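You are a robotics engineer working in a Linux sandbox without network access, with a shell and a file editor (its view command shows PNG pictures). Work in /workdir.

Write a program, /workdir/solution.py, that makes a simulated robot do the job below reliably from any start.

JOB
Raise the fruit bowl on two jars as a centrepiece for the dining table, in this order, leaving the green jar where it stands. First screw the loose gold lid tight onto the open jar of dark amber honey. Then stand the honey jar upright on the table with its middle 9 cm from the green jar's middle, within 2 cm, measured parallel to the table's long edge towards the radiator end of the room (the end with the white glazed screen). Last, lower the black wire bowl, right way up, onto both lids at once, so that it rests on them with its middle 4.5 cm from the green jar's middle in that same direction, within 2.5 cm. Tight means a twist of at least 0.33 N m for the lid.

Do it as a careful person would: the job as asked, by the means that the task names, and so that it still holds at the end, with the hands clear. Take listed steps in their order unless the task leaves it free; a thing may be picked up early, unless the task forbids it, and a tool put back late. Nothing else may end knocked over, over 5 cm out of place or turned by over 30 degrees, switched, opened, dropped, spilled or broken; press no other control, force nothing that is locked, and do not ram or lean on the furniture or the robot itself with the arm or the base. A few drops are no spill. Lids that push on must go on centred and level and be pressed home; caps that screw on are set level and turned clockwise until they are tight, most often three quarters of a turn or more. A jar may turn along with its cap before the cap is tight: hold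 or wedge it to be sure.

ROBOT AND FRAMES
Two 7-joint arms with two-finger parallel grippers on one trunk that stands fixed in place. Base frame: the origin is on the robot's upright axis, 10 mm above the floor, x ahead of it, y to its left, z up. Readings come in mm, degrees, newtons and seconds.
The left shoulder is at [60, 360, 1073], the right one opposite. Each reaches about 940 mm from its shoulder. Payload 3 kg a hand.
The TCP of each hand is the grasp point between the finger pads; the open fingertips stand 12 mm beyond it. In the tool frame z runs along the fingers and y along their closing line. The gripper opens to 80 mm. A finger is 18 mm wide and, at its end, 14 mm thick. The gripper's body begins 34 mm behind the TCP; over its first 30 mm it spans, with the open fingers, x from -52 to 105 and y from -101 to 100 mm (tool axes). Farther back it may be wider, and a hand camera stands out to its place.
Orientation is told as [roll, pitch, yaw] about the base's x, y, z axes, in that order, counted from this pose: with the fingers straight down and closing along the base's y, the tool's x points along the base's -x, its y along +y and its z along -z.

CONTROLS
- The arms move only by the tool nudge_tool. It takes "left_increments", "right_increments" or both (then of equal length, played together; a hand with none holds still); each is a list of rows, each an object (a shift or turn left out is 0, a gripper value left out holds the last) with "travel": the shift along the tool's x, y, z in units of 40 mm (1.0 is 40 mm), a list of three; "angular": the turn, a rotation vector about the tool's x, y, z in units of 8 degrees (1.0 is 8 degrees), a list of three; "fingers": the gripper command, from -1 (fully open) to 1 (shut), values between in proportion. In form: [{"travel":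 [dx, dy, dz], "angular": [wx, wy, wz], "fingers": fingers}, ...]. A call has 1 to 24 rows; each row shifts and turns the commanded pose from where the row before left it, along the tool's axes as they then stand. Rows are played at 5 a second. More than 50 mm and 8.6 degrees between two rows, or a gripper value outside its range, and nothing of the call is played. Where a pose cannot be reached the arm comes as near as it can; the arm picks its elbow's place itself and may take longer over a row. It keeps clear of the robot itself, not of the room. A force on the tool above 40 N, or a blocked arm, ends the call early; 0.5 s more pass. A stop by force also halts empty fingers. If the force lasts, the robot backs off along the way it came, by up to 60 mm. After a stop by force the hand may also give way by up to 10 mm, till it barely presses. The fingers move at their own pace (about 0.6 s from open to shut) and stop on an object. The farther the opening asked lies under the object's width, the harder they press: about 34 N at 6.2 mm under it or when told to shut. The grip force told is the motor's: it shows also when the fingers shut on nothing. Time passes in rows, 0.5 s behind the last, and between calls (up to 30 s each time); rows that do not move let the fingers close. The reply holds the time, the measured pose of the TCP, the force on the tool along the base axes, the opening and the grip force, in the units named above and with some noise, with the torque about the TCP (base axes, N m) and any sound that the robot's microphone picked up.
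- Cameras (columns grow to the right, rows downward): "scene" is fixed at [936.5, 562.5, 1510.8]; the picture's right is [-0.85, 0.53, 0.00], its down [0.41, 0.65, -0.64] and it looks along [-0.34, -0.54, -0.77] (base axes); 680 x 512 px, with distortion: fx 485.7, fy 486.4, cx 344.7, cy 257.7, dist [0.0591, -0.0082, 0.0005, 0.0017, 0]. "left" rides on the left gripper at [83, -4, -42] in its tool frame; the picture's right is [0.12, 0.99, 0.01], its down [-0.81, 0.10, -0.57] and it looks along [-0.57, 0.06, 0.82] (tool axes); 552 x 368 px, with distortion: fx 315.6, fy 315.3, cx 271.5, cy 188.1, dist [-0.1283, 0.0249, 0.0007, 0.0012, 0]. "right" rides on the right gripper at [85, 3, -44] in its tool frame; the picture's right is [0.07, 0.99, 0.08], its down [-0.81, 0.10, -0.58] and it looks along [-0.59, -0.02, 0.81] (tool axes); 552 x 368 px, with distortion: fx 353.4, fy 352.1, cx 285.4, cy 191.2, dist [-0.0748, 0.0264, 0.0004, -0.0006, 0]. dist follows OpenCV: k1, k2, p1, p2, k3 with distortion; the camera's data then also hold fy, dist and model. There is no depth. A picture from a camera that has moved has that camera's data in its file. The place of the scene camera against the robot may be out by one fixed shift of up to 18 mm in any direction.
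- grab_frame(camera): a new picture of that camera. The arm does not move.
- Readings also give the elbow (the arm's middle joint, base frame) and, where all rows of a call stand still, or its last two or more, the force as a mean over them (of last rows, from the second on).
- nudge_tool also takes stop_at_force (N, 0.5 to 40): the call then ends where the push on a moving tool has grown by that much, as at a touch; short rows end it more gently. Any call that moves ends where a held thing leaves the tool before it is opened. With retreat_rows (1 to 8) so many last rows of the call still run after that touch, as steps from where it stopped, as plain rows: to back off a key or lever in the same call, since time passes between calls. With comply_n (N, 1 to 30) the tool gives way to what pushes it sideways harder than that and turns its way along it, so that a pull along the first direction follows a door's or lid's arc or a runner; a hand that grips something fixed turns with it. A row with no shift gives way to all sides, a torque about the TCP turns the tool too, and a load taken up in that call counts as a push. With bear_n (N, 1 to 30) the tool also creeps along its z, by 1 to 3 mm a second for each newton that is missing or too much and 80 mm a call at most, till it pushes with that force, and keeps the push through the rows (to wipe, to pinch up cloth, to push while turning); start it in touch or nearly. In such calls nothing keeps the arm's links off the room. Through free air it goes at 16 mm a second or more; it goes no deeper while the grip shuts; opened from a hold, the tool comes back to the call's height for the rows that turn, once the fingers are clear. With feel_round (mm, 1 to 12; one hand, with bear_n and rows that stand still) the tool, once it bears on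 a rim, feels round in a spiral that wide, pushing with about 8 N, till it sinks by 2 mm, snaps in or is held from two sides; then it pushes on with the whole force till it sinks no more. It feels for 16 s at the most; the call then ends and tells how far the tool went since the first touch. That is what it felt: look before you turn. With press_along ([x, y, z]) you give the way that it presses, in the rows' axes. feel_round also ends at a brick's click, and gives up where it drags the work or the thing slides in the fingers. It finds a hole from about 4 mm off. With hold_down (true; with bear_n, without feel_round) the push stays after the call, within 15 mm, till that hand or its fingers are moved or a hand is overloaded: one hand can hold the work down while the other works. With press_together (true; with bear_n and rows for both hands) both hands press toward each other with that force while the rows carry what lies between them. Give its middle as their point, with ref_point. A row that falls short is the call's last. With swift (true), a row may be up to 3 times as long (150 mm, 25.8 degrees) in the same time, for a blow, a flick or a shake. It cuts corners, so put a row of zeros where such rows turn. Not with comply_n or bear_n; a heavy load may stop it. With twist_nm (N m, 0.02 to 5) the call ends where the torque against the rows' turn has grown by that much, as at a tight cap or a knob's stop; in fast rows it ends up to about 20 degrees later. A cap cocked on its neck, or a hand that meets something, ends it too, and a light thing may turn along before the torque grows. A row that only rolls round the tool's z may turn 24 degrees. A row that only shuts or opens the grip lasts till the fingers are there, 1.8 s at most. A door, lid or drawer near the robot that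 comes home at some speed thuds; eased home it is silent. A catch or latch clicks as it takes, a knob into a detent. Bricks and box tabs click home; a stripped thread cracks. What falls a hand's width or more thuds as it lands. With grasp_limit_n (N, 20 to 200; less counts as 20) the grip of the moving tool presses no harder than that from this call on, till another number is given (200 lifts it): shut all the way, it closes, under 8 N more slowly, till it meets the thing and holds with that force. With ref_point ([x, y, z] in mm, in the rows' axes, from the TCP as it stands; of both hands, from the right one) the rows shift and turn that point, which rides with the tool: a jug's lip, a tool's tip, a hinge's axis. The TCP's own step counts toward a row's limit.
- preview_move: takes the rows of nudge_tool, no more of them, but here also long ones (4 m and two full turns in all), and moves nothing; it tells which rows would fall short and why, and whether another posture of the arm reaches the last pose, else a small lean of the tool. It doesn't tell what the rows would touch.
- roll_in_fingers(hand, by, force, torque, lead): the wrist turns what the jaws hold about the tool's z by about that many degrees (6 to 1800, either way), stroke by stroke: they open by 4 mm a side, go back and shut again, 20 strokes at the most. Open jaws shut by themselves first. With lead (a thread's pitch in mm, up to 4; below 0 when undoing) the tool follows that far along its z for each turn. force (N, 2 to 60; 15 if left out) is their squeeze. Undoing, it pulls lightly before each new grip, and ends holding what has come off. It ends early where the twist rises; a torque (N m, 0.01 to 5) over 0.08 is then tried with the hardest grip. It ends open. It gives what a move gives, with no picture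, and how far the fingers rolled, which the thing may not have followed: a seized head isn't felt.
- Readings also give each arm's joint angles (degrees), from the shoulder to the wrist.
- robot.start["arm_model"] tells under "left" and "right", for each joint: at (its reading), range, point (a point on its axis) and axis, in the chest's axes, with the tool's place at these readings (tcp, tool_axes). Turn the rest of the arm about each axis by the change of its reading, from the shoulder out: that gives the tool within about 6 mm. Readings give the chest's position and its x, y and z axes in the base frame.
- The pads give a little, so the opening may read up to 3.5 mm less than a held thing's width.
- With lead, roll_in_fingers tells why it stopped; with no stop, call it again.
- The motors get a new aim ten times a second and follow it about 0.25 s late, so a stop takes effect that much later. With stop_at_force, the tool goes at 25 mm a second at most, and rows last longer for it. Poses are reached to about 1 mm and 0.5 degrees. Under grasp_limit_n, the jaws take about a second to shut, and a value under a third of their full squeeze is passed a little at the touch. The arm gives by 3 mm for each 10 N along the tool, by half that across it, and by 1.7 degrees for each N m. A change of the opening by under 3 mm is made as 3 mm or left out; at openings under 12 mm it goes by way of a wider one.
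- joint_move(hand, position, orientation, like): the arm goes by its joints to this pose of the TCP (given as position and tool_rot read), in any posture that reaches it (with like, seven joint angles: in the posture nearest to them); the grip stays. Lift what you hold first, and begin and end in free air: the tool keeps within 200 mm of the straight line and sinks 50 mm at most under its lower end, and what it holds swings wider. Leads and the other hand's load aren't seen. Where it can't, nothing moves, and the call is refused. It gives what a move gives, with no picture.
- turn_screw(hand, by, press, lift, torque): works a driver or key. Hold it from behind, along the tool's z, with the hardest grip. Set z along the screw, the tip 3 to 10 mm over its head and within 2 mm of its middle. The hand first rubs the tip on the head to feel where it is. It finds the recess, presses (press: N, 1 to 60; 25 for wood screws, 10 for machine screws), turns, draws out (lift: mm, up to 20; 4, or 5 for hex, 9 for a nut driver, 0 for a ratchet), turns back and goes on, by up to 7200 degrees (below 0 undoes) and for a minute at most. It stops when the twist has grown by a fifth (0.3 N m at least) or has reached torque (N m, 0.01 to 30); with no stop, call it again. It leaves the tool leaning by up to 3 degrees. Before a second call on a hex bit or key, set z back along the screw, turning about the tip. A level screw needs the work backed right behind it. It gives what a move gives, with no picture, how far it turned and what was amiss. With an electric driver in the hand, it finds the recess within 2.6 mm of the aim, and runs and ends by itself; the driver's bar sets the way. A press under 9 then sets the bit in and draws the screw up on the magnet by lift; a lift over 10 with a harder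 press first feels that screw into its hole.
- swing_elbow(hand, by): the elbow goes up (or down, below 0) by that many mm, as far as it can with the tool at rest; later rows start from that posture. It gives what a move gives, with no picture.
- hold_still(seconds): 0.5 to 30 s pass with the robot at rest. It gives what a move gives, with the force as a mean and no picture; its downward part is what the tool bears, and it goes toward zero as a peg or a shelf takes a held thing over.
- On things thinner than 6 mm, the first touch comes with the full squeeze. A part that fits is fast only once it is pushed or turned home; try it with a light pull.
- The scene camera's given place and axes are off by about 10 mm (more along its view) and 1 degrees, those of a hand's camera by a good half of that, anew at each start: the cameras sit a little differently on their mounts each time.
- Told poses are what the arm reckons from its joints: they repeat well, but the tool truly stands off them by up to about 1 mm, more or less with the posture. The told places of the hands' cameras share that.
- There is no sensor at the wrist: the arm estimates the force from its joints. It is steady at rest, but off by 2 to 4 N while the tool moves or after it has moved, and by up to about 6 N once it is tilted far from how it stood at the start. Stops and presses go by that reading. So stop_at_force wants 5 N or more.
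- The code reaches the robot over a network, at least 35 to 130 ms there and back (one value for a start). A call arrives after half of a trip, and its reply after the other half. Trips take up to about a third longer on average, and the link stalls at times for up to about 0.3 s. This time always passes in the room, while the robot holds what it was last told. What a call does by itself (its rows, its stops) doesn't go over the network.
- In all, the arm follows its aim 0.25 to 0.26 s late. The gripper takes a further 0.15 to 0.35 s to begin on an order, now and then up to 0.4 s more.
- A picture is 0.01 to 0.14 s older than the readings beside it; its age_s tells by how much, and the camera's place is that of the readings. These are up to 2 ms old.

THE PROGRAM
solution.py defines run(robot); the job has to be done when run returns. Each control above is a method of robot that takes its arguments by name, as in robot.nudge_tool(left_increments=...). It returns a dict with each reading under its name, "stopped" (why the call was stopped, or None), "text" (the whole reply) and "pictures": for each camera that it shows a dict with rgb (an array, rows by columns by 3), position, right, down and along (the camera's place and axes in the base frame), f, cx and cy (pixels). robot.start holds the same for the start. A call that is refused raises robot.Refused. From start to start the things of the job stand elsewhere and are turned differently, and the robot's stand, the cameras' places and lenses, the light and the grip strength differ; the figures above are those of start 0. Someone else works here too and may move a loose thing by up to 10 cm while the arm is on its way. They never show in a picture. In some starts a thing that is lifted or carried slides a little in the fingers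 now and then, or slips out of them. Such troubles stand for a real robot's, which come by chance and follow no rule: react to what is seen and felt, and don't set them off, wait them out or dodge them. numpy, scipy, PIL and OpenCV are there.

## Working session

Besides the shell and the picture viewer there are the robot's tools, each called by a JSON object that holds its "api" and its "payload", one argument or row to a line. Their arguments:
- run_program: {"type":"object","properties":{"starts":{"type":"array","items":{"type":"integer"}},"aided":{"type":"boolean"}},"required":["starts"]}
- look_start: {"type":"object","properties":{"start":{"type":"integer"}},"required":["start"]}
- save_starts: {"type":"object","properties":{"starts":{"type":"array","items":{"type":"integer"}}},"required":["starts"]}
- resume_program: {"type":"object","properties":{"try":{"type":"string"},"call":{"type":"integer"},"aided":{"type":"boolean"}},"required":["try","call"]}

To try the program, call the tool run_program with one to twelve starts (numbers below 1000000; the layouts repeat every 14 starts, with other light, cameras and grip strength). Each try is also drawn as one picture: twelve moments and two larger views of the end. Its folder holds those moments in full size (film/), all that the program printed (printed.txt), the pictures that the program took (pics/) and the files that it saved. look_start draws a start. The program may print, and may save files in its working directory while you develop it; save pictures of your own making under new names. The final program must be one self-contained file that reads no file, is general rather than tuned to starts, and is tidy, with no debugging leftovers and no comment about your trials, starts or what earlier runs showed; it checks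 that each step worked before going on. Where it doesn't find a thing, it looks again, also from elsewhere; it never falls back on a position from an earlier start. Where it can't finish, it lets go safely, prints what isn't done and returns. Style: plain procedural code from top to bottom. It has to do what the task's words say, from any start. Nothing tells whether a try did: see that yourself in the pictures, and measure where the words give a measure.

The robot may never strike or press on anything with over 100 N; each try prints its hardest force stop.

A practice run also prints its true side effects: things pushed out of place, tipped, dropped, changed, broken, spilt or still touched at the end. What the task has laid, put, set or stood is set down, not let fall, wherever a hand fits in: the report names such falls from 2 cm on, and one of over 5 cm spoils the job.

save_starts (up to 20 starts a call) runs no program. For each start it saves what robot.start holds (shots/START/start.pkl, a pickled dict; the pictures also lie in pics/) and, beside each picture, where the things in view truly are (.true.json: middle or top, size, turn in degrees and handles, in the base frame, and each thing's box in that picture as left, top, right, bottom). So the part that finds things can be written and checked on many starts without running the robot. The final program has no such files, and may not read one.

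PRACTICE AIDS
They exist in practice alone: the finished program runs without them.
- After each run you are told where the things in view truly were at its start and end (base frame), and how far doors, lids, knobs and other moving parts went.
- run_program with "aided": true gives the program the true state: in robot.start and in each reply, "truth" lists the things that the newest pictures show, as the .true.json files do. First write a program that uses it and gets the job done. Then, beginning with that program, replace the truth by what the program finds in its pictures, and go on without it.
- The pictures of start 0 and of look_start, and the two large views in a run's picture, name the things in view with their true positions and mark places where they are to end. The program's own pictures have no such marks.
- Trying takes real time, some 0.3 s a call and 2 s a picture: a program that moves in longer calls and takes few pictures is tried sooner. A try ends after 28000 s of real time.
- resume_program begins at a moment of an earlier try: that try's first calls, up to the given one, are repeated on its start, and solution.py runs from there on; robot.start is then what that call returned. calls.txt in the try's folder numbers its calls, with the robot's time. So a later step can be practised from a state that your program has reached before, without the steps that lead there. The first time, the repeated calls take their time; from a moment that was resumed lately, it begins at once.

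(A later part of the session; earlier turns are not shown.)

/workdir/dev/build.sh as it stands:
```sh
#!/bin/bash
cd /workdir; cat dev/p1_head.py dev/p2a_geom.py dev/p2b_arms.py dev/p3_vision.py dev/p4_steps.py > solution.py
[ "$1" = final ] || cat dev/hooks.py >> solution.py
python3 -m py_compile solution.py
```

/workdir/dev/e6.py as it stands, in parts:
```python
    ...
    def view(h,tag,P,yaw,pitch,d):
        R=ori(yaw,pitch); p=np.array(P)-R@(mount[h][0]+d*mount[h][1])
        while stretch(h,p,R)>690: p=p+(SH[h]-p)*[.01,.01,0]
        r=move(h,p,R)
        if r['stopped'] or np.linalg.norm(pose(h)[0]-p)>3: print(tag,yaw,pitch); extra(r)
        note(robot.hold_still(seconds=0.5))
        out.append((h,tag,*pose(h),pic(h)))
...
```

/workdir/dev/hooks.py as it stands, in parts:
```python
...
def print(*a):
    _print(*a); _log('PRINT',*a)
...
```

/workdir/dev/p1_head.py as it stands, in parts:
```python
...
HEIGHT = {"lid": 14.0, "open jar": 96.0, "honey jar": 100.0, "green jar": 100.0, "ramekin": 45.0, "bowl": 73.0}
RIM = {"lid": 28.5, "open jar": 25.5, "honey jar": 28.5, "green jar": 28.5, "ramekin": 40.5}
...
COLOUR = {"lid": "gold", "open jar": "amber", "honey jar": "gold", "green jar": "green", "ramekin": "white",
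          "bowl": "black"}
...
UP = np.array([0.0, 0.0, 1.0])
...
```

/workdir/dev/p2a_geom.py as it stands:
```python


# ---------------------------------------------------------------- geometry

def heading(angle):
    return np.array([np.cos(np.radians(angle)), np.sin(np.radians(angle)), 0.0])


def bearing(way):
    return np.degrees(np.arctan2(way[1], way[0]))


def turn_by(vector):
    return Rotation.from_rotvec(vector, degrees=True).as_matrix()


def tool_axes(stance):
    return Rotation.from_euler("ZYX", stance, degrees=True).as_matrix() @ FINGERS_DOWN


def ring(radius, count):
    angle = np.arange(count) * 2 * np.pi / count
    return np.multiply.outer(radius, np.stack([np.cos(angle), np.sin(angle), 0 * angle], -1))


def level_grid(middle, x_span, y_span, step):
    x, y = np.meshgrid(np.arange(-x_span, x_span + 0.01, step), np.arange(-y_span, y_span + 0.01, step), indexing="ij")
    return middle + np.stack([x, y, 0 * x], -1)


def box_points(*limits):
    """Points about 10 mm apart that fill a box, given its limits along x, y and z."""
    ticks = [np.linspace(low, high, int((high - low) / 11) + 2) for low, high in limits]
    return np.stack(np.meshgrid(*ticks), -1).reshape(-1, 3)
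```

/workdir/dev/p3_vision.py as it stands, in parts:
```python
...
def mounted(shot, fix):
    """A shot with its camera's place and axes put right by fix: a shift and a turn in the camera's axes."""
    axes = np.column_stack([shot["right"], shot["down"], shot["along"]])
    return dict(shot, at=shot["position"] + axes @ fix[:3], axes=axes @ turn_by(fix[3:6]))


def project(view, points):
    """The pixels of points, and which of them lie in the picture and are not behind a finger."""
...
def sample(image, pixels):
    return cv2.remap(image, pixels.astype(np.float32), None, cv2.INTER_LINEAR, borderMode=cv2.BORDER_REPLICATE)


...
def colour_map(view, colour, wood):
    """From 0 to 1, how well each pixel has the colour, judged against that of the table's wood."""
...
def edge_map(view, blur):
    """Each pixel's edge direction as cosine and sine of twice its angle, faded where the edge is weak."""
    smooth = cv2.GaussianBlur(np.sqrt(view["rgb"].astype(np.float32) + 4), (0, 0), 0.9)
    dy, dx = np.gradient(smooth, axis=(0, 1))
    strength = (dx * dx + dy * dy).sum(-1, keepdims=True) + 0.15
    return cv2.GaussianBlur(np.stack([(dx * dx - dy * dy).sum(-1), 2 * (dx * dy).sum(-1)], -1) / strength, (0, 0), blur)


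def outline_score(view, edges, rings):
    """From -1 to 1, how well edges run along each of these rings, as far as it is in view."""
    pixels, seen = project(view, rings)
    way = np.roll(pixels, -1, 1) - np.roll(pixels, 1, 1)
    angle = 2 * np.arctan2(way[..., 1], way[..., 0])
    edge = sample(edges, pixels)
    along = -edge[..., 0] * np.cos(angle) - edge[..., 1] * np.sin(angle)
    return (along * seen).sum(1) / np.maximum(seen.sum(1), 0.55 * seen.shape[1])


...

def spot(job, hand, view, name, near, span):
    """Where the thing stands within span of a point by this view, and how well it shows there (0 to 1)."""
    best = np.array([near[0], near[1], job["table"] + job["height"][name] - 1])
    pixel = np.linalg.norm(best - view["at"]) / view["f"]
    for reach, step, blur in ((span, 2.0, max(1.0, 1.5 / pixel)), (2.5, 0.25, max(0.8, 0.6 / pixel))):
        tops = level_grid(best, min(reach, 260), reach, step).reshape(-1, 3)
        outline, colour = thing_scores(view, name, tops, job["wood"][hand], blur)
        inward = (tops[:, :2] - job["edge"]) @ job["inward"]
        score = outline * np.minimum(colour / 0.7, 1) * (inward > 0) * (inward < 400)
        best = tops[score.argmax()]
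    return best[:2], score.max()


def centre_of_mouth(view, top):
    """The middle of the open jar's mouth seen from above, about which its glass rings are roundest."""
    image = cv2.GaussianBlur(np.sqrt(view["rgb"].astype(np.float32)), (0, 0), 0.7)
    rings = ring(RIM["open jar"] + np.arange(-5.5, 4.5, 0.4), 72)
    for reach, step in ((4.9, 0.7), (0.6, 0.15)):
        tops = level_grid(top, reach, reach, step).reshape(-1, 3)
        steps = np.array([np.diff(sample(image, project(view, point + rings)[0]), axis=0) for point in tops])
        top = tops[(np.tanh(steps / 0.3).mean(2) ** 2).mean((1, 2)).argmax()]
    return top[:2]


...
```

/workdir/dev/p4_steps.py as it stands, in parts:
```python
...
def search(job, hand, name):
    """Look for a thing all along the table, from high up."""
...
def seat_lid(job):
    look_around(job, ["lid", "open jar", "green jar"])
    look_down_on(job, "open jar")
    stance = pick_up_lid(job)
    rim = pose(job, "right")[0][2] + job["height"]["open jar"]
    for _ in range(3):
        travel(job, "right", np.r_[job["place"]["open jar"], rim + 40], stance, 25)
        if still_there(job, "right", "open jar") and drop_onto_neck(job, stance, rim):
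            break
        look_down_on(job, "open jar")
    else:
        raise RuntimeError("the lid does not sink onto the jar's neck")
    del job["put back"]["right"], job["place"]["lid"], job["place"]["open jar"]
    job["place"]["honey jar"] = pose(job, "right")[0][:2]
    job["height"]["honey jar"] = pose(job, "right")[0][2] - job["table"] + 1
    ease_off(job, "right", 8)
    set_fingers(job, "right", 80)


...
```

```bash
cd /workdir && ls runs/020_start1/pics | head -50 | tr '\n' ' '; cat dev/off.py | head -40; cat dev/mont.py
```

```text
000_left.json 000_left.png 000_right.json 000_right.png 000_scene.json 000_scene.png 005_left.json 005_left.png 008_right.json 008_right.png 012_right.json 012_right.png 015_right.json 015_right.png 019_right.json 019_right.png 022_right.json 022_right.png 026_right.json 026_right.png 029_right.json 029_right.png 033_right.json 033_right.png 039_left.json 039_left.png 043_left.json 043_left.png 046_left.json 046_left.png 050_left.json 050_left.png 053_left.json 053_left.png 057_left.json 057_left.png 078_right.json 078_right.png 082_right.json 082_right.png 085_right.json 085_right.png 090_right.json 090_right.png 103_right.json 103_right.png 107_right.json 107_right.png 110_right.json 110_right.png import pickle,glob,time,sys
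for f in ('p1_head','p2a_geom','p3_vision'): exec(open(f'/workdir/dev/{f}.py').read())
np.set_printoptions(precision=2,suppress=True,linewidth=220)
C=pickle.load(open('/workdir/tmp/cal.pkl','rb'))
TN={'lid':'lid','open jar':'honey jar','honey jar':'honey jar','green jar':'jar of pesto','ramekin':'ramekin','bowl':'wire fruit bowl'}
def sets():
    for f in sorted(glob.glob('runs/01[01]_*/data.pkl')):
        out,T=pickle.load(open(f,'rb')); tz=T['dining table']['top'][2]
        V=[(o[0],o[1],make_view(o[4],C[f,'right'] if o[0]=='right' else np.zeros(6),o[2],o[3],80)) for o in out]
        job={'table':tz,'wood':{}}
        su=[v for v in V if v[1]=='survey']
        job['edge'],job['inward']=find_table_edge([v[2] for v in su],tz)
        for h,_,v in su:
            px,seen=project(v,level_grid([job['edge'][0]+150,v['at'][1],tz],70,300,5)); job['wood'][h]=np.median(tints(sample(v['rgb'],px))[seen],0)
        yield f[9:16],job,V,T
import sys,cv2,numpy as np
out=sys.argv[1]; n=int(sys.argv[2]); sc=float(sys.argv[3]); fs=sys.argv[4:]
ims=[cv2.imread(f) for f in fs]; h,w=ims[0].shape[:2]; w=int(w*sc);h=int(h*sc)
ims=[cv2.resize(i,(w,h),interpolation=cv2.INTER_AREA if sc<1 else cv2.INTER_CUBIC) for i in ims]
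for f,i in zip(fs,ims): cv2.putText(i,'/'.join(f.split('/')[1::2])[:-4],(4,14),0,0.45,(0,255,0),1)
while len(ims)%n: ims.append(ims[0]*0)
cv2.imwrite(out,np.vstack([np.hstack(ims[i:i+n]) for i in range(0,len(ims),n)]))
```

```bash
cd /workdir && cat > dev/ld.py <<'EOF'
import pickle,glob,time,sys,os
for f in ('p1_head','p2a_geom','p3_vision'): exec(open(f'/workdir/dev/{f}.py').read())
np.set_printoptions(precision=1,suppress=True,linewidth=220)
TN={'lid':'lid','open jar':'honey jar','honey jar':'honey jar','green jar':'jar of pesto','ramekin':'ramekin','bowl':'wire fruit bowl'}
def load(run):
    V,job=pickle.load(open(run+'/data.pkl','rb'))
    pics=sorted(p for p in glob.glob(run+'/pics/*.png') if not os.path.basename(p).startswith('000'))[-len(V):]
    out=[]
    for (h,v,T,n,ps,op),p in zip(V,pics):
        v['rgb']=cv2.imread(p)[...,::-1].copy(); v['free']=cv2.imdecode(v['free'],0); v.update(hand=h,T=T,n=n,pose=ps,op=op,file=p); out.append(v)
    return out,job
def draw(v,rings,sc=1):
    im=cv2.resize(v['rgb'][...,::-1],None,fx=sc,fy=sc)
    for r,c in rings:
        px,seen=project(v,r)
        for p in px[seen]: cv2.circle(im,tuple(((p+0.5)*sc).astype(int)),1,c,-1)
    return im
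EOF
cat > tmp/a.py <<'EOF'
exec(open('/workdir/dev/ld.py').read())
ims=[]
for run,i,name in (('020_start1',18,'lid'),('020_start3',18,'lid'),('020_start0',26,'honey jar'),('020_start0',19,'open jar')):
    V,job=load('runs/'+run); v=V[i]; t=np.array(v['T'][TN[name]]['centre'][:2]); z=job['table']+job['height'][name]-1
    f,s=spot(job,v['hand'],v,name,t,110); print(f-t,s)
    ims.append(draw(v,[(np.r_[t,z]+ring(RIM[name],40),(0,255,0)),(np.r_[f,z]+ring(RIM[name],40),(0,0,255))]))
cv2.imwrite('tmp/a.png',np.vstack([np.hstack(ims[:2]),np.hstack(ims[2:])]))
EOF
python3 tmp/a.py
```

```text
[ 8.8 -3. ] 0.4689161022435827
[ 8.2 -4. ] 0.46379644155832644
[-3.5  4. ] 0.44482238478231395
[-0.5 -1.2] 0.35491249624333027
```

View /workdir/tmp/a.png

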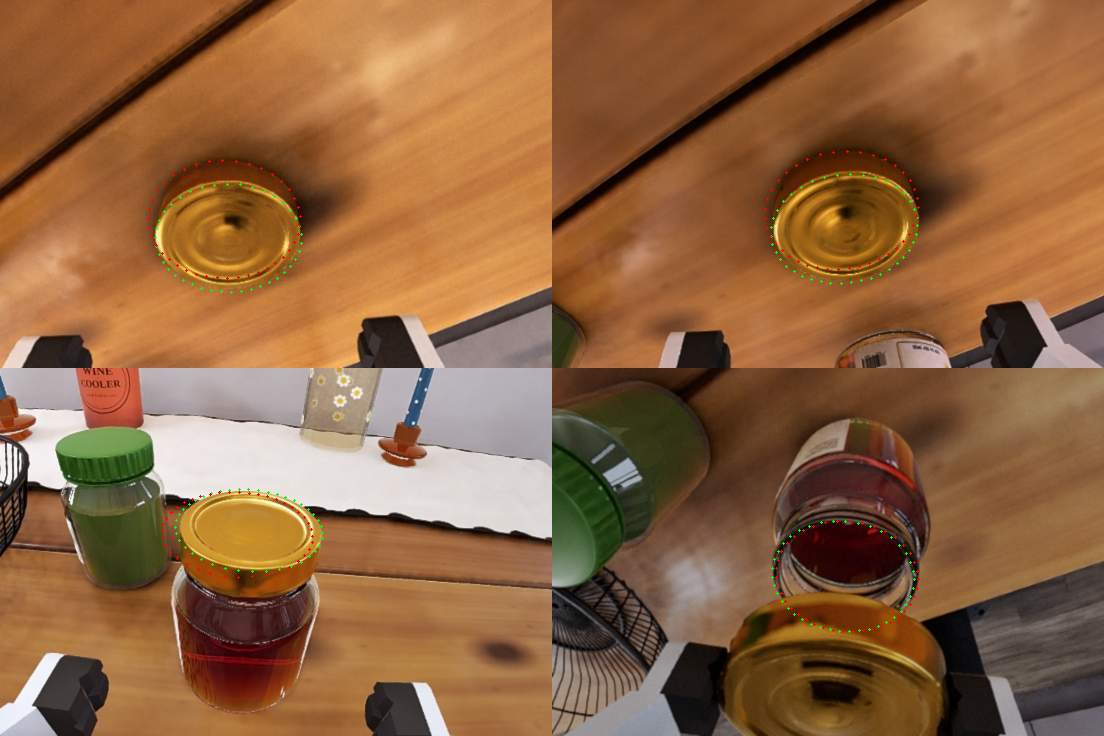

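```bash
cd /workdir && cat > tmp/a.py <<'EOF'
exec(open('/workdir/dev/ld.py').read())
import re
acc={}
R=np.arange(14,40,0.5); Z=np.arange(-24,4,0.5)
for run in sorted(glob.glob('runs/020_*'))+['runs/016_start34']:
    V,job=load(run); seen=set()
    for l in open(run+'/log.txt'):
        m=re.search(r'spot (\w+) v(\d+) ([a-z ]+) \[',l)
        if not m or m[3] in('bowl','ramekin'): continue
        v=V[int(m[2])]; name=m[3]; tn='lid' if name=='honey jar' else TN[name]
        if tn not in v['T']: continue
        t=np.array(v['T'][tn]['centre'],float); t[2]+={'lid':7,'honey jar':48,'jar of pesto':50}[tn]
        d=np.linalg.norm(v['at']-t)
        if d>200: continue
        down=(v['at']-t)[2]/d>0.95
        key=(name,down)
        if (key,v['hand'],round(d/15)) in seen: continue
        seen.add((key,v['hand'],round(d/15)))
        e=edge_map(v,0.9); tow=(v['at']-t)[:2]; tow/=np.linalg.norm(tow)
        rings=(t+ring(R,72)[None]+Z[:,None,None,None]*UP).reshape(-1,72,3)
        px,sn=project(v,rings); way=np.roll(px,-1,1)-np.roll(px,1,1); ang=2*np.arctan2(way[...,1],way[...,0]); ed=sample(e,px)
        al=(-ed[...,0]*np.cos(ang)-ed[...,1]*np.sin(ang))*sn
        fr=ring(1,72)[:,:2]@tow>0
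        acc.setdefault(key,[]).append(np.stack([al[:,fr].mean(1),al[:,~fr].mean(1)]).reshape(2,len(Z),len(R)))
rows=[]
for k,a in sorted(acc.items()):
    m=np.mean(a,0); print(k,len(a),m.max((1,2)))
    im=np.hstack([np.pad(cv2.applyColorMap(cv2.resize((np.clip(x[::-1],0,0.9)/0.9*255).astype(np.uint8),None,fx=5,fy=4,interpolation=0),cv2.COLORMAP_TURBO),((0,6),(0,6),(0,0))) for x in m])
    cv2.putText(im,str(k),(4,214),0,0.5,(255,255,255),1)
    for o in (0,266):
        for r in (20,25,30,35): im[::6,o+int((r-14)*10)+2]=255
    for z in (0,-10,-20): im[int((3.5-z)*8)+2,::6]=255
    rows.append(im)
while len(rows)%2: rows.append(rows[0]*0)
cv2.imwrite('tmp/a.png',np.vstack([np.hstack(rows[i:i+2]) for i in range(0,len(rows),2)]))
EOF
python3 tmp/a.py
```

```text
('green jar', np.True_) 8 [0.6 0.8]
('honey jar', np.False_) 19 [0.6 0.7]
('honey jar', np.True_) 10 [0.7 0.8]
('lid', np.False_) 8 [0.7 0.7]
('open jar', np.False_) 7 [0.6 0.8]
('open jar', np.True_) 9 [0.9 0.8]
```

View /workdir/tmp/a.png

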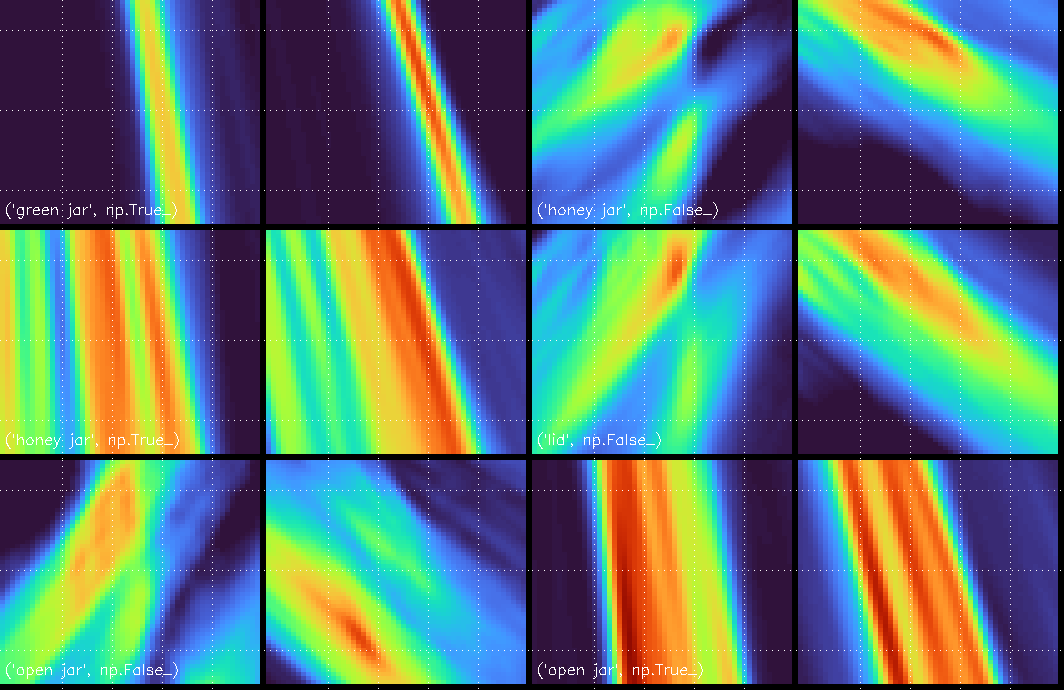

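```bash
cd /workdir && python3 - <<'EOF'
v=open('dev/p3_vision.py').read()
a=v.index('def outline_score'); b=v.index('def spot(')
v=v[:a]+'''def outline_score(view, edges, name, tops):
    """From -1 to 1, how well edges run along the thing's rims, as far as they are in view."""
    along, seen, wanted = 0.0, 0, 0
    for radius, depth in RIMS[name]:
        points = tops + ring(radius, 72) - depth * UP
        pixels, in_view = project(view, points)
        facing = (((view["at"] - points) * ring(1, 72)).sum(-1) > 0) | (depth < 5) | (name == "bowl")
        way = np.roll(pixels, -1, 1) - np.roll(pixels, 1, 1)
        angle = 2 * np.arctan2(way[..., 1], way[..., 0])
        edge = sample(edges, pixels)
        along -= ((edge[..., 0] * np.cos(angle) + edge[..., 1] * np.sin(angle)) * in_view * facing).sum(1)
        seen += (in_view & facing).sum(1)
        wanted += facing.sum(1)
    # The bowl is told by its spokes, which cross a ring where the others' rims run along it.
    return along / np.maximum(seen, 0.55 * wanted) * (-1 if name == "bowl" else 1)


def thing_scores(view, name, tops, wood, blur):
    """From 0 to 1, how well the thing's rims and colour show with the middle of its top at each of these points."""
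    edges, colours = edge_map(view, blur), colour_map(view, COLOUR[name], wood)
    depth = {"open jar": 30.0, "bowl": HEIGHT["bowl"]}.get(name, 0.0)
    disc = np.vstack([ring(9, 5), ring(17, 8), ring(23, 11)]) - depth * UP
    scores = []
    for part in np.array_split(tops[:, None], len(tops) // 8000 + 1):
        pixels, seen = project(view, part + disc)
        colour = (sample(colours, pixels) * seen).sum(1) / np.maximum(seen.sum(1), len(disc) / 2)
        outline, likely = np.zeros(len(part)), colour > 0.15
        if likely.any():
            outline[likely] = outline_score(view, edges, name, part[likely])
        scores.append(np.maximum(outline, 0) * np.minimum(colour / 0.7, 1))
    return np.concatenate(scores)


'''+v[b:]
v=v.replace('''        outline, colour = thing_scores(view, name, tops, job["wood"][hand], blur)
''','').replace('''score = outline * np.minimum(colour / 0.7, 1) * (inward''','''score = thing_scores(view, name, tops, job["wood"][hand], blur) * (inward''')
v=v.replace('ring(RIM["open jar"] + np.arange(-5.5, 4.5, 0.4), 72)','ring(np.arange(20, 30, 0.4), 72)')
open('dev/p3_vision.py','w').write(v)
h=open('dev/p1_head.py').read()
import re
h=re.sub(r'RIM = .*\n','''LID_RIMS = ((28.0, 0.0), (24.5, 0.0), (29.3, 13.0))  # radius, and depth under the top
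RIMS = {"lid": LID_RIMS, "open jar": ((26.0, 2.0), (23.0, 2.0), (27.0, 13.0)), "honey jar": LID_RIMS,
        "green jar": ((28.0, 0.0),), "ramekin": ((40.5, 0.0),), "bowl": ((88.0, 64.0),)}
''',h)
open('dev/p1_head.py','w').write(h)
EOF
cat > dev/evalspot.py <<'EOF'
exec(open('/workdir/dev/ld.py').read())
import re
from multiprocessing import Pool
cv2.setNumThreads(1)
if os.environ.get('X'): exec(os.environ['X'])
def one(run):
    V,job=load(run); out=[]; seen=set(); job['height']=dict(HEIGHT)
    for l in open(run+'/log.txt'):
        m=re.search(r'spot (\w+) v(\d+) ([a-z ]+) \[',l)
        if not m or m[3] in('bowl','ramekin'): continue
        v=mounted(V[int(m[2])],job['fix'][m[1]]); name=m[3]; tn=TN[name]
        if tn not in v['T']: continue
        t=np.array(v['T'][tn]['centre'],float); top=np.r_[t[:2],job['table']+HEIGHT[name]]
        d=np.linalg.norm(v['at']-top); down=(v['at']-top)[2]/d>0.95
        key=(name,'far' if d>260 else 'down' if down else 'close-'+v['hand'])
        if (key,round(d/10)) in seen: continue
        seen.add((key,round(d/10)))
        if name=='honey jar': job['height'][name]=v['T']['lid']['centre'][2]+7-job['table']
        t0=time.time(); f,s=spot(job,v['hand'],v,name,t[:2],130 if d<260 else 300); dt=time.time()-t0
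        tops=level_grid(top-UP,200,300,3).reshape(-1,3); inw=(tops[:,:2]-job['edge'])@job['inward']
        tops=tops[(np.linalg.norm(tops-top,axis=1)>22)&(inw>0)&(inw<400)]
        fs=thing_scores(v,name,tops,job['wood'][v['hand']],1.0).max()
        out.append((key,np.linalg.norm(f-t[:2]),s,fs,dt,run[5:]+':'+m[2]))
    return out
runs=[r for a in sys.argv[1:] for r in sorted(glob.glob(a))]
res=sum(Pool(4).map(one,runs),[])
for k in sorted({r[0] for r in res}):
    a=np.array([r[1:5] for r in res if r[0]==k]); n=[r[5] for r in res if r[0]==k]
    print(k,len(a),'err %.1f max %.1f (%s) score min %.2f (%s) mean %.2f false max %.2f t %.1f'%(a[:,0].mean(),a[:,0].max(),n[a[:,0].argmax()],a[:,1].min(),n[a[:,1].argmin()],a[:,1].mean(),a[:,2].max(),a[:,3].max()))
EOF
nproc; python3 dev/evalspot.py 'runs/020_*' runs/016_start34
```

```text
2
('green jar', 'down') 6 err 0.8 max 1.1 (020_start3:34) score min 0.59 (016_start34:34) mean 0.64 false max 0.09 t 0.2
('green jar', 'far') 28 err 1.9 max 6.4 (020_start0:0) score min 0.65 (020_start0:0) mean 0.73 false max 0.42 t 0.3
('honey jar', 'close-left') 14 err 1.0 max 1.5 (020_start0:25) score min 0.48 (020_start7:26) mean 0.57 false max 0.26 t 0.3
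('honey jar', 'close-right') 14 err 1.2 max 3.2 (016_start34:27) score min 0.36 (016_start34:27) mean 0.63 false max 0.13 t 0.2
('honey jar', 'down') 7 err 0.9 max 2.2 (020_start0:20) score min 0.68 (020_start0:20) mean 0.72 false max 0.09 t 0.2
('honey jar', 'far') 13 err 1.4 max 2.3 (020_start5:44) score min 0.47 (020_start5:33) mean 0.58 false max 0.26 t 0.4
('lid', 'close-right') 8 err 1.4 max 2.6 (020_start1:18) score min 0.51 (016_start34:18) mean 0.57 false max 0.12 t 0.3
('lid', 'down') 8 err 0.8 max 1.6 (020_start1:17) score min 0.72 (020_start5:17) mean 0.77 false max 0.21 t 0.3
('lid', 'far') 22 err 2.2 max 5.7 (020_start3:1) score min 0.49 (020_start1:1) mean 0.56 false max 0.32 t 0.4
('open jar', 'close-right') 7 err 1.5 max 2.6 (016_start34:19) score min 0.29 (020_start7:19) mean 0.34 false max 0.18 t 0.2
('open jar', 'down') 9 err 1.3 max 2.6 (016_start34:16) score min 0.70 (020_start0:16) mean 0.73 false max 0.02 t 0.2
('open jar', 'far') 22 err 2.0 max 3.6 (020_start0:1) score min 0.32 (020_start5:2) mean 0.51 false max 0.28 t 0.3
```

```bash
cd /workdir && sed -i 's/^LEAST_SCORE = .*/LEAST_SCORE = {"lid": 0.36, "open jar": 0.22, "honey jar": 0.33, "green jar": 0.46, "ramekin": 0.65, "bowl": 0.2}/' dev/p1_head.py && sed -i 's/np.r_\[job\["place"\]\["open jar"\], rim + 40\]/np.r_[job["place"]["open jar"], rim + 55]/' dev/p4_steps.py && dev/build.sh && grep -h "spot left.* bowl" runs/020_*/log.txt | cut -c1-100
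```

```text
[10 12s] spot left v0 bowl [655.2 206.4] 0.53 err [-4.8 -5.6]
[50 70s] spot left v0 bowl [655.8 215.8] 0.55 err [-4.2  3.8]
[10 11s] spot left v0 bowl [637.8 405.4] 0.63 err [-13.2  -6.6]
[50 70s] spot left v0 bowl [639.5 406. ] 0.63 err [-11.5  -6. ]
[10 12s] spot left v0 bowl [760.8 211.9] 0.50 err [ 7.8 -5.1]
[50 72s] spot left v0 bowl [753.5 211.8] 0.49 err [ 0.5 -5.2]
[253 374s] spot left v35 bowl [749.8 218. ] 0.58 err [-3.2  1. ]
[10 14s] spot left v0 bowl [775.2 173.8] 0.52 err [4.2 1.8]
[50 77s] spot left v0 bowl [772.5 169.1] 0.53 err [ 1.5 -2.9]
[261 401s] spot left v39 bowl [770.  160.3] 0.65 err [ -1.  -11.7]
[10 10s] spot left v0 bowl [710.2 300. ] 0.60 err [0.2 2. ]
[50 70s] spot left v0 bowl [707.2 296.2] 0.60 err [-2.8 -1.8]
[241 366s] spot left v35 bowl [709.8 287.2] 0.64 err [ -0.2 -10.8]
[10 11s] spot left v0 bowl [776.  394.5] 0.57 err [-1.   6.5]
[51 71s] spot left v0 bowl [776.8 388.2] 0.57 err [-0.2  0.2]
[264 389s] spot left v39 bowl [786.2 380.9] 0.67 err [ 9.2 -7.1]
[10 11s] spot left v0 bowl [641.  420.9] 0.50 err [5.  1.9]
[50 72s] spot left v0 bowl [649.5 418.9] 0.50 err [13.5 -0.1]
[244 376s] spot left v35 bowl [641.2 416.6] 0.51 err [ 5.2 -2.4]
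```

{"api": "run_program", "payload": {
  "starts": [14,15,8,9,10,11,12,13],
  "aided": true
}}

```text
start 14: the program ran to its end; ended at 440 s after 291 calls; force stops 0; side effects: none; picture: runs/021_start14/film.png
truly, at the start (base frame, mm): honey jar middle [660.0, -70.0, 773.0], turned 165.0 degrees; dining table top [665.0, 36.0, 725.0], turned -175.0 degrees; wire fruit bowl middle [660.0, 212.0, 762.0], turned -73.0 degrees; lid middle [698.0, -232.0, 732.0], turned -175.0 degrees; jar of pesto middle [728.0, 28.0, 775.0], turned -175.0 degrees
truly, at the end (base frame, mm): honey jar middle [737.0, -62.0, 773.0], turned 120.0 degrees; dining table top [665.0, 36.0, 725.0], turned -175.0 degrees; wire fruit bowl middle [734.0, -16.0, 862.0], turned -73.0 degrees; ramekin middle [777.0, -519.0, 748.0], turned -140.0 degrees
The lid is tight: it took a twist of about 0.7 N m.
The honey jar stands 1 mm from its place.
The bowl rests on both lids, 1 mm from its place.
The centrepiece stands.

start 15: the program ran to its end; ended at 1014 s after 641 calls; force stops 0; side effects: none; picture: runs/021_start15/film.png
truly, at the start (base frame, mm): honey jar middle [627.0, -80.0, 782.0], turned -3.0 degrees; dining table top [708.0, 71.0, 734.0], turned -173.0 degrees; wire fruit bowl middle [651.0, 412.0, 770.0], turned -172.0 degrees; lid middle [749.0, -196.0, 741.0], turned -173.0 degrees; jar of pesto middle [793.0, -35.0, 784.0], turned -173.0 degrees
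truly, at the end (base frame, mm): honey jar middle [804.0, -123.0, 782.0], turned -43.0 degrees; dining table top [708.0, 71.0, 734.0], turned -173.0 degrees; wire fruit bowl middle [656.0, 434.0, 770.0], turned -165.0 degrees; lid middle [804.0, -123.0, 826.0], turned -137.0 degrees; jar of pesto middle [792.0, -34.0, 784.0], turned -173.0 degrees
The lid is tight: it took a twist of about 1.0 N m.
The honey jar stands 1 mm from its place.
rest_bowl: the bowl does not come to rest on the lids
The honey jar stands 1 mm from its place.
rest_bowl: the bowl does not come to rest on the lids
rest_bowl: the green jar does not show clearly from above
rest_bowl: the green jar does not show clearly from above
rest_bowl: the green jar does not show clearly from above
rest_bowl: the green jar does not show clearly from above
Not done: resting the bowl on both lids.

start 8: the program ran to its end; ended at 432 s after 290 calls; force stops 0; side effects: none; picture: runs/021_start8/film.png
truly, at the start (base frame, mm): honey jar middle [669.0, -84.0, 775.0], turned -2.0 degrees; dining table top [686.0, 19.0, 727.0], turned 177.0 degrees; wire fruit bowl middle [714.0, 281.0, 764.0], turned 177.0 degrees; lid middle [682.0, -251.0, 734.0], turned 177.0 degrees
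truly, at the end (base frame, mm): honey jar middle [786.0, -185.0, 775.0], turned -45.0 degrees; dining table top [686.0, 19.0, 727.0], turned 177.0 degrees; wire fruit bowl middle [793.0, -140.0, 864.0], turned -178.0 degrees; ramekin middle [689.0, -557.0, 750.0], turned 125.0 degrees
The lid is tight: it took a twist of about 0.7 N m.
The honey jar stands 4 mm from its place.
The bowl rests on both lids, 1 mm from its place.
The centrepiece stands.

start 9: the program ran to its end; ended at 446 s after 299 calls; force stops 0; side effects: none; picture: runs/021_start9/film.png
truly, at the start (base frame, mm): honey jar middle [683.0, -62.0, 788.0], turned -84.0 degrees; dining table top [720.0, 88.0, 740.0], turned -176.0 degrees; wire fruit bowl middle [783.0, 466.0, 776.0], turned -165.0 degrees; lid middle [748.0, -180.0, 747.0], turned -176.0 degrees; jar of pesto middle [756.0, 131.0, 790.0], turned -176.0 degrees; ramekin middle [732.0, -441.0, 762.0], turned -173.0 degrees
truly, at the end (base frame, mm): honey jar middle [761.0, 41.0, 788.0], turned -127.0 degrees; dining table top [720.0, 88.0, 740.0], turned -176.0 degrees; wire fruit bowl middle [759.0, 85.0, 876.0], turned -157.0 degrees; ramekin middle [732.0, -441.0, 762.0], turned -173.0 degrees
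The lid is tight: it took a twist of about 0.6 N m.
stand_honey_jar: the right hand falls 67 mm short
letting go: the right hand falls 22 mm short
The honey jar stands 0 mm from its place.
The bowl rests on both lids, 1 mm from its place.
The centrepiece stands.

start 10: the program ran to its end; ended at 502 s after 327 calls; force stops 0; side effects: none; picture: runs/021_start10/film.png
truly, at the start (base frame, mm): honey jar middle [642.0, -59.0, 774.0], turned -156.0 degrees; dining table top [657.0, 94.0, 726.0], turned -173.0 degrees; wire fruit bowl middle [729.0, 480.0, 764.0], turned -78.0 degrees; lid middle [698.0, -173.0, 733.0], turned -173.0 degrees; jar of pesto middle [740.0, -62.0, 776.0], turned -173.0 degrees; ramekin middle [783.0, -382.0, 749.0], turned -179.0 degrees
truly, at the end (base frame, mm): honey jar middle [749.0, -153.0, 774.0], turned 163.0 degrees; dining table top [657.0, 94.0, 726.0], turned -173.0 degrees; wire fruit bowl middle [745.0, -109.0, 863.0], turned -79.0 degrees
tighten_lid: the honey jar has shifted in the left hand
The lid is tight: it took a twist of about 1.3 N m.
The honey jar stands 1 mm from its place.
The bowl rests on both lids, 1 mm from its place.
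The centrepiece stands.

start 11: the program ran to its end; ended at 438 s after 280 calls; force stops 0; side effects: none; picture: runs/021_start11/film.png
truly, at the start (base frame, mm): honey jar middle [640.0, -131.0, 774.0], turned -173.0 degrees; dining table top [694.0, 92.0, 726.0], turned -175.0 degrees; wire fruit bowl middle [764.0, 239.0, 762.0], turned 179.0 degrees; jar of pesto middle [806.0, -3.0, 776.0], turned -175.0 degrees; lid middle [728.0, -176.0, 733.0], turned -175.0 degrees; ramekin middle [816.0, -428.0, 748.0], turned -121.0 degrees
truly, at the end (base frame, mm): honey jar middle [814.0, -91.0, 774.0], turned 137.0 degrees; dining table top [694.0, 92.0, 726.0], turned -175.0 degrees; wire fruit bowl middle [809.0, -49.0, 862.0], turned 168.0 degrees
The lid is tight: it took a twist of about 1.1 N m.
The honey jar stands 1 mm from its place.
The bowl rests on both lids, 1 mm from its place.
The centrepiece stands.

start 12: the program ran to its end; ended at 415 s after 274 calls; force stops 0; side effects: none; picture: runs/021_start12/film.png
truly, at the start (base frame, mm): honey jar middle [571.0, -208.0, 775.0], turned 65.0 degrees; dining table top [689.0, 22.0, 727.0], turned 177.0 degrees; wire fruit bowl middle [662.0, 199.0, 763.0], turned 87.0 degrees; lid middle [685.0, -249.0, 734.0], turned 177.0 degrees; ramekin middle [644.0, -499.0, 749.0], turned -170.0 degrees; jar of pesto middle [789.0, -19.0, 777.0], turned 177.0 degrees
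truly, at the end (base frame, mm): honey jar middle [780.0, -111.0, 775.0], turned 21.0 degrees; dining table top [689.0, 22.0, 727.0], turned 177.0 degrees; wire fruit bowl middle [788.0, -65.0, 863.0], turned 76.0 degrees; ramekin middle [644.0, -499.0, 749.0], turned -170.0 degrees
The lid is tight: it took a twist of about 0.6 N m.
The honey jar stands 5 mm from its place.
The bowl rests on both lids, 1 mm from its place.
The centrepiece stands.

start 13: the program ran to its end; ended at 732 s after 529 calls; force stops 0; side effects: none; picture: runs/021_start13/film.png
truly, at the start (base frame, mm): honey jar middle [654.0, -65.0, 782.0], turned -96.0 degrees; dining table top [693.0, 36.0, 734.0], turned -179.0 degrees; wire fruit bowl middle [747.0, 422.0, 771.0], turned 140.0 degrees; lid middle [710.0, -234.0, 741.0], turned -179.0 degrees; jar of pesto middle [750.0, 110.0, 784.0], turned -179.0 degrees; ramekin middle [686.0, -454.0, 757.0], turned 146.0 degrees
truly, at the end (base frame, mm): honey jar middle [753.0, 21.0, 782.0], turned -114.0 degrees; wire fruit bowl middle [751.0, 66.0, 871.0], turned 142.0 degrees; ramekin middle [686.0, -454.0, 757.0], turned 146.0 degrees
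The lid is tight: it took a twist of about 0.6 N m.
stand_honey_jar: stopped in row 5 (right hand): the held thing left the tool; the commanded pose is now the measured one
The honey jar stands 2 mm from its place.
The bowl rests on both lids, 1 mm from its place.
The centrepiece stands.
```

```bash
cd /workdir && sed -n '/STEP rest_bowl/,$p' runs/021_start15/log.txt | cut -c1-150 | head -48; grep "green jar \[" runs/021_start15/log.txt | sed -n '4,16p'
```

```text
[246 367s] STEP rest_bowl
[250 378s] spot left v38 bowl [639.  416.9] 0.61 err [-12.    4.9]
[250 378s] bowl v38 [651.4 412.1 733.9   0.1  -0.2] 0.996 0.98 wire[651 412 770]t0y-172
[256 384s] bowl v39 [650.4 411.5 733.6   0.1  -0.4] 0.996 0.95 wire[651 412 770]t0y-172
[258 390s]   mv nudge_tool wire[654 424 772]t1y-166
[260 394s]   mv nudge_tool wire[653 426 915]t1y-166
[263 400s]   mv nudge_tool wire[654 423 916]t1y-166
[266 402s] bowl v40 [653.4 421.6 885.3  -0.4   0. ] 0.996 0.91 wire[654 424 917]t1y-166
[267 403s]   mv nudge_tool wire[654 424 909]t0y-166
[272 408s] spot right v42 green jar [794.2 -33.7] 0.76 err [1.2 1.3]
[274 409s] spot right v43 honey jar [ 804.2 -123.3] 0.59 err [ 0.2 -0.3]
[275 415s]   mv nudge_tool wire[783 -23 912]t1y-166
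[276 416s]   mv nudge_tool wire[800 -78 911]t1y-166
[279 418s] bowl v44 [799.1 -80.6 879.5  -0.3  -0.2] 0.996 0.90 wire[799 -78 911]t1y-166
[280 420s]   mv nudge_tool wire[800 -77 873]t0y-166
[283 422s] bowl v45 [799.3 -78.9 841.8  -0.2   0.1] 0.996 0.92 wire[800 -77 874]t0y-166
[286 426s]   mv nudge_tool wire[801 -78 872]t3y-166
[289 428s] bowl v46 [801.8 -79.9 840.5  -0.5  -2.6] 0.996 0.94 wire[800 -78 873]t3y-166
[290 429s]   mv nudge_tool wire[799 -76 870]t0y-166
[295 433s] bowl v47 [798.9 -77.6 838.5   0.5   0.5] 0.996 0.93 wire[799 -76 870]t1y-166
[297 436s]   mv nudge_tool wire[800 -77 872]t3y-166
[301 438s] bowl v48 [802.8 -79.1 841.5  -0.7  -3.9] 0.996 0.93 wire[801 -77 874]t4y-165
[302 440s]   mv nudge_tool wire[801 -77 871]t0y-165
[307 443s] bowl v49 [798.3 -77.8 838.3   0.5   0.6] 0.996 0.94 wire[799 -76 870]t1y-165
[310 447s]   mv nudge_tool wire[801 -76 874]t4y-164
[313 449s] bowl v50 [803.2 -78.9 842.   -1.   -3.6] 0.996 0.91 wire[801 -76 874]t4y-164
[314 450s]   mv nudge_tool wire[801 -76 871]t0y-164
[319 454s] bowl v51 [798.1 -77.6 838.4   0.6   0.4] 0.996 0.92 wire[799 -76 870]t1y-164
[322 458s]   mv nudge_tool wire[801 -78 873]t3y-164
[325 460s] bowl v52 [802.8 -79.9 841.3  -0.3  -3.6] 0.996 0.92 wire[801 -78 873]t4y-164
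[325 460s] PRINT rest_bowl: the bowl does not come to rest on the lids
[330 465s]   mv nudge_tool wire[797 -76 918]t10y-164
[331 466s]   mv nudge_tool wire[795 -77 931]t10y-164
[332 472s]   mv nudge_tool wire[672 373 953]t5y-164
[333 473s]   mv nudge_tool wire[656 429 956]t5y-164
[334 474s]   mv nudge_tool wire[657 430 869]t5y-164
[335 480s]   mv nudge_tool wire[656 430 810]t5y-164
[336 483s]   mv nudge_tool wire[656 430 776]t5y-164
[337 485s]   mv nudge_tool wire[658 432 770]t0y-164
[349 507s] spot left v53 bowl [887.8 -87.1] 0.03 err [ 229.8 -519.1]
[349 507s] spot left v53 bowl [838.   48.6] 0.02 err [ 180.  -383.4]
[349 507s] spot left v53 bowl [872.3 -83.9] 0.03 err [ 214.3 -515.9]
[349 507s] bowl v53 [860.9 -80.8 755.5 -16.   19.1] 0.996 0.05 wire[658 432 770]t0y-164
[349 507s] bowl v53 [821.2  38.6 798.7  -5.   35. ] 0.996 0.08 wire[658 432 770]t0y-164
[349 507s] bowl v53 [870.5 -83.3 827.6 -33.4  13.1] 0.996 0.05 wire[658 432 770]t0y-164
[349 507s] bowl v53 [ 883.6 -100.1  783.9  -33.1    5.6] 0.996 0.04 wire[658 432 770]t0y-164
[349 507s] bowl v53 [870.4  65.5 883.9  -7.8  10.2] 0.996 0.16 wire[658 432 770]t0y-164
[349 507s] bowl v53 [859.9 -66.3 822.3 -21.4  17.8] 0.996 0.06 wire[658 432 770]t0y-164
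[141 207s] spot right v23 green jar [795.5 -33.7] 0.79 err [2.5 1.3]
[208 310s] spot right v28 green jar [795.8 -33.3] 0.82 err [2.8 1.7]
[211 317s] spot right v29 green jar [793. -34.] 0.46 err [0. 1.]
[214 323s] spot right v30 green jar [796.2 -33.3] 0.77 err [3.2 1.7]
[217 328s] spot right v31 green jar [794.5 -33.8] 0.51 err [1.5 1.2]
[237 353s] spot right v34 green jar [793.  -34.1] 0.46 err [0.  0.9]
[240 359s] spot right v35 green jar [795.5 -33.2] 0.77 err [2.5 1.8]
[243 364s] spot right v36 green jar [794.5 -34.2] 0.52 err [1.5 0.8]
[272 408s] spot right v42 green jar [794.2 -33.7] 0.76 err [1.2 1.3]
[360 540s] spot right v56 green jar [796.  -33.6] 0.81 err [3.  1.4]
[363 546s] spot right v57 green jar [793.2 -34.1] 0.45 err [0.2 0.9]
[366 552s] spot right v58 green jar [796.2 -32.8] 0.78 err [3.2 2.2]
[369 557s] spot right v59 green jar [794.8 -33.6] 0.51 err [1.8 1.4]
```

```bash
cd /workdir && grep -B4 -A3 "falls 67" runs/021_start9/log.txt | cut -c1-250;  grep -B5 "has shifted" runs/021_start10/log.txt | cut -c1-150; grep -h stroke runs/02[01]*/log.txt | cut -c1-220; grep -B9 -A8 "PRINT stand_honey_jar: stopped" runs/021_start13/log.txt | cut -c1-200
```

```text
[231 350s] shifted honey jar [760.7  40.3]
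[232 352s]   >> nudge_tool ['right hand out of reach, approached as far as the arm can: row 5 (row 5: the arm is stretched; short by 8.0 mm and 6.0 degrees)']
[233 353s]   >> nudge_tool ['right hand out of reach, approached as far as the arm can: row 1 (row 1: the arm is stretched; short by 5.0 mm and 3.0 degrees)']
[234 354s]   >> nudge_tool ['right hand out of reach, approached as far as the arm can: row 2 (row 2: the arm is stretched; short by 8.0 mm and 5.0 degrees)']
[234 354s] PRINT stand_honey_jar: the right hand falls 67 mm short
[238 358s]   >> nudge_tool ['right hand out of reach, approached as far as the arm can: row 4 (row 4: the arm is stretched; short by 14.0 mm and 0.0 degrees)']
[239 359s]   >> nudge_tool ['right hand out of reach, approached as far as the arm can: row 2 (row 2: the arm is stretched; short by 14.0 mm and 0.0 degrees)']
[240 360s]   >> nudge_tool ['right hand out of reach, approached as far as the arm can: row 1 (row 1: the arm is stretched; short by 7.0 mm and 0.0 degrees)']
[164 249s] spot left v26 honey jar [ 601.7 -116.8] 0.58 err [0.7 0.2]
[167 252s] spot left v27 honey jar [ 601.2 -115.3] 0.62 err [0.2 1.7]
[170 257s]   mv nudge_tool hone[ 601 -114  775]t1y162
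[170 257s]   mv nudge_tool lid[ 600 -113  819]t1y-107
[176 268s] spot right v28 honey jar [ 597.9 -113.3] 0.66 err [-3.1 -0.3]
[176 268s] PRINT tighten_lid: the honey jar has shifted in the left hand
[210 301s] stroke 0.79 [175.4 -35.    0. ] [0.15, 0.31, 0.5, 0.46, 0.53, 0.54, 0.57, 0.95] lid[639 -71 828]t0y-131 hone[639 -71 783]t0y-118
[219 329s] stroke 0.61 [160.4 -35.    0. ] [0.32, 0.62, 0.65, 0.83, 0.93] lid[ 568 -281  820]t0y-133 hone[ 568 -281  776]t0y-41
[199 294s] stroke 0.64 [175.3 -35.    0. ] [-0.19, 0.17, 0.27, 0.19, 0.34, 0.45] lid[598 -40 830]t0y-131 hone[598 -40 786]t0y-140
[222 319s] stroke 0.61 [170.9 -35.    0. ] [0.27, 0.46, 0.59, 0.59, 0.67, 0.71, 0.89] lid[ 649 -155  825]t0y-130 hone[ 649 -155  780]t0y-148
[199 301s] stroke 0.63 [171.1 -35.    0. ] [-0.13, 0.05, 0.38, 0.5] lid[ 603 -111  836]t0y-121 hone[ 603 -111  791]t0y43
[238 366s] stroke 1.29 [170.8 -35.    0. ] [0.14, 0.32, 0.43, 0.56, 0.66, 0.65, 1.43] lid[ 601 -115  819]t0y-125 hone[ 601 -115  774]t0y162
[194 299s] stroke 1.11 [171.8 -35.    0. ] [0.15, 0.33, 0.5, 0.54, 0.57, 0.59, 0.64, 0.55, 1.25] lid[ 645 -130  818]t0y-137 hone[ 645 -130  774]t0y135
[187 278s] stroke 0.61 [164. -35.   0.] [0.12, 0.36, 0.3, 0.46, 0.43, 0.41, 0.41, 0.73] lid[ 572 -208  819]t1y-141 hone[ 572 -208  775]t1y18
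[200 302s] stroke 0.08 [176.6 -35.    0. ] [0.06, 0.05, 0.12, 0.1, 0.03, 0.11, 0.14, 0.1, 0.1, 0.15, 0.04] lid[658 -65 829]t0y-157 hone[658 -65 782]t0y-108
[238 345s] stroke 0.06 [176.6 -35.    0. ] [0.07, 0.09, 0.06, 0.07, 0.1, 0.12, 0.08, 0.1, 0.08, 0.04, -0.01] lid[658 -65 829]t0y163 hone[658 -65 782]t0y-107
[276 390s] stroke 0.08 [176.6 -35.    0. ] [0.1, 0.16, 0.16, 0.16, 0.16, 0.14, 0.17, 0.18, 0.15, 0.11, 0.09] lid[658 -65 828]t0y123 hone[658 -65 782]t0y-107
[315 435s] stroke 0.10 [176.6 -35.    0. ] [0.11, 0.16, 0.19, 0.11, 0.15, 0.15, 0.13, 0.13, 0.21, 0.06, 0.08] lid[658 -65 828]t0y82 hone[658 -65 782]t0y-107
[354 480s] stroke 0.05 [176.6 -35.    0. ] [0.08, 0.01, 0.06, -0.02, -0.02, 0.01, 0.06, 0.13, 0.08, 0.01, 0.05] lid[658 -65 827]t0y42 hone[658 -65 782]t0y-107
[391 523s] stroke 0.14 [176.6 -35.    0. ] [0.02, 0.08, 0.15, 0.04, 0.06, 0.01, 0.01, -0.09, -0.03, 0.12, 0.12] lid[658 -65 827]t0y3 hone[658 -65 782]t0y-107
[418 554s] stroke 0.62 [176.6 -35.    0. ] [0.02, 0.12, 0.26, 0.26, 0.49, 0.54, 0.63] lid[658 -65 827]t0y-18 hone[658 -65 782]t0y-107
[200 303s] stroke 0.65 [176.2 -35.    0. ] [-0.2, 0.09, 0.08, 0.23, 0.37, 0.31, 0.45] lid[657 -70 818]t0y-131 hone[657 -70 773]t0y120
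[197 286s] stroke 0.97 [174.3 -35.    0. ] [-0.04, 0.15, 0.3, 0.34, 0.31, 0.36, 0.48, 0.29, 0.54, 0.93] lid[631 -77 826]t0y-137 hone[631 -77 782]t0y-43
[206 299s] stroke 0.68 [171.8 -35.    0. ] [-0.17, 0.08, 0.14, 0.22, 0.36, 0.36, 0.4, 0.39, 0.51] lid[ 658 -147  820]t0y-152 hone[ 658 -147  775]t0y-45
[197 290s] stroke 0.59 [175.2 -35.    0. ] [0.17, 0.45, 0.64, 0.68, 0.76] lid[669 -96 832]t0y-125 hone[669 -96 788]t0y-128
[432 587s] spot right v29 green jar [750.  110.1] 0.66 err [0.  0.1]
[435 590s] spot right v30 honey jar [659.2 -64.6] 0.72 err [1.2 0.4]
[438 595s] spot right v31 honey jar [660.2 -67.4] 0.61 err [ 2.2 -2.4]
[444 603s] take honey jar [659.2 -64.6 833.6] (110, -10, 0) 57.9 21.3
[445 604s]   mv nudge_tool hone[659 -65 796]t1y-107
[445 604s]   mv nudge_tool lid[660 -65 840]t1y-19
[446 606s]   mv nudge_tool hone[698 -41 784]t4y-114
[446 606s]   mv nudge_tool lid[696 -44 828]t4y-25
[446 606s]   >> nudge_tool ['stopped in row 5 (right hand): the held thing left the tool; the commanded pose is now the measured one']
[446 606s] PRINT stand_honey_jar: stopped in row 5 (right hand): the held thing left the tool; the commanded pose is now the measured one
[447 607s]   mv hold_still hone[699 -40 782]t0y-114
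[447 607s]   mv hold_still lid[699 -40 827]t0y-25
[457 620s] spot right v32 green jar [746.8 108.4] 0.77 err [-3.2 -1.6]
[457 620s] spot right v32 honey jar [696.2 -41.3] 0.59 err [-2.8 -1.3]
[460 628s] spot right v33 green jar [750.2 110.2] 0.66 err [0.2 0.2]
[463 630s] spot right v34 honey jar [699.5 -39.8] 0.70 err [0.5 0.2]
[466 635s] spot right v35 honey jar [701.8 -42.6] 0.59 err [ 2.8 -2.6]
[470 641s] take honey jar [699.5 -39.8 833.6] (110, -10, 0) 58.6 21.0
```

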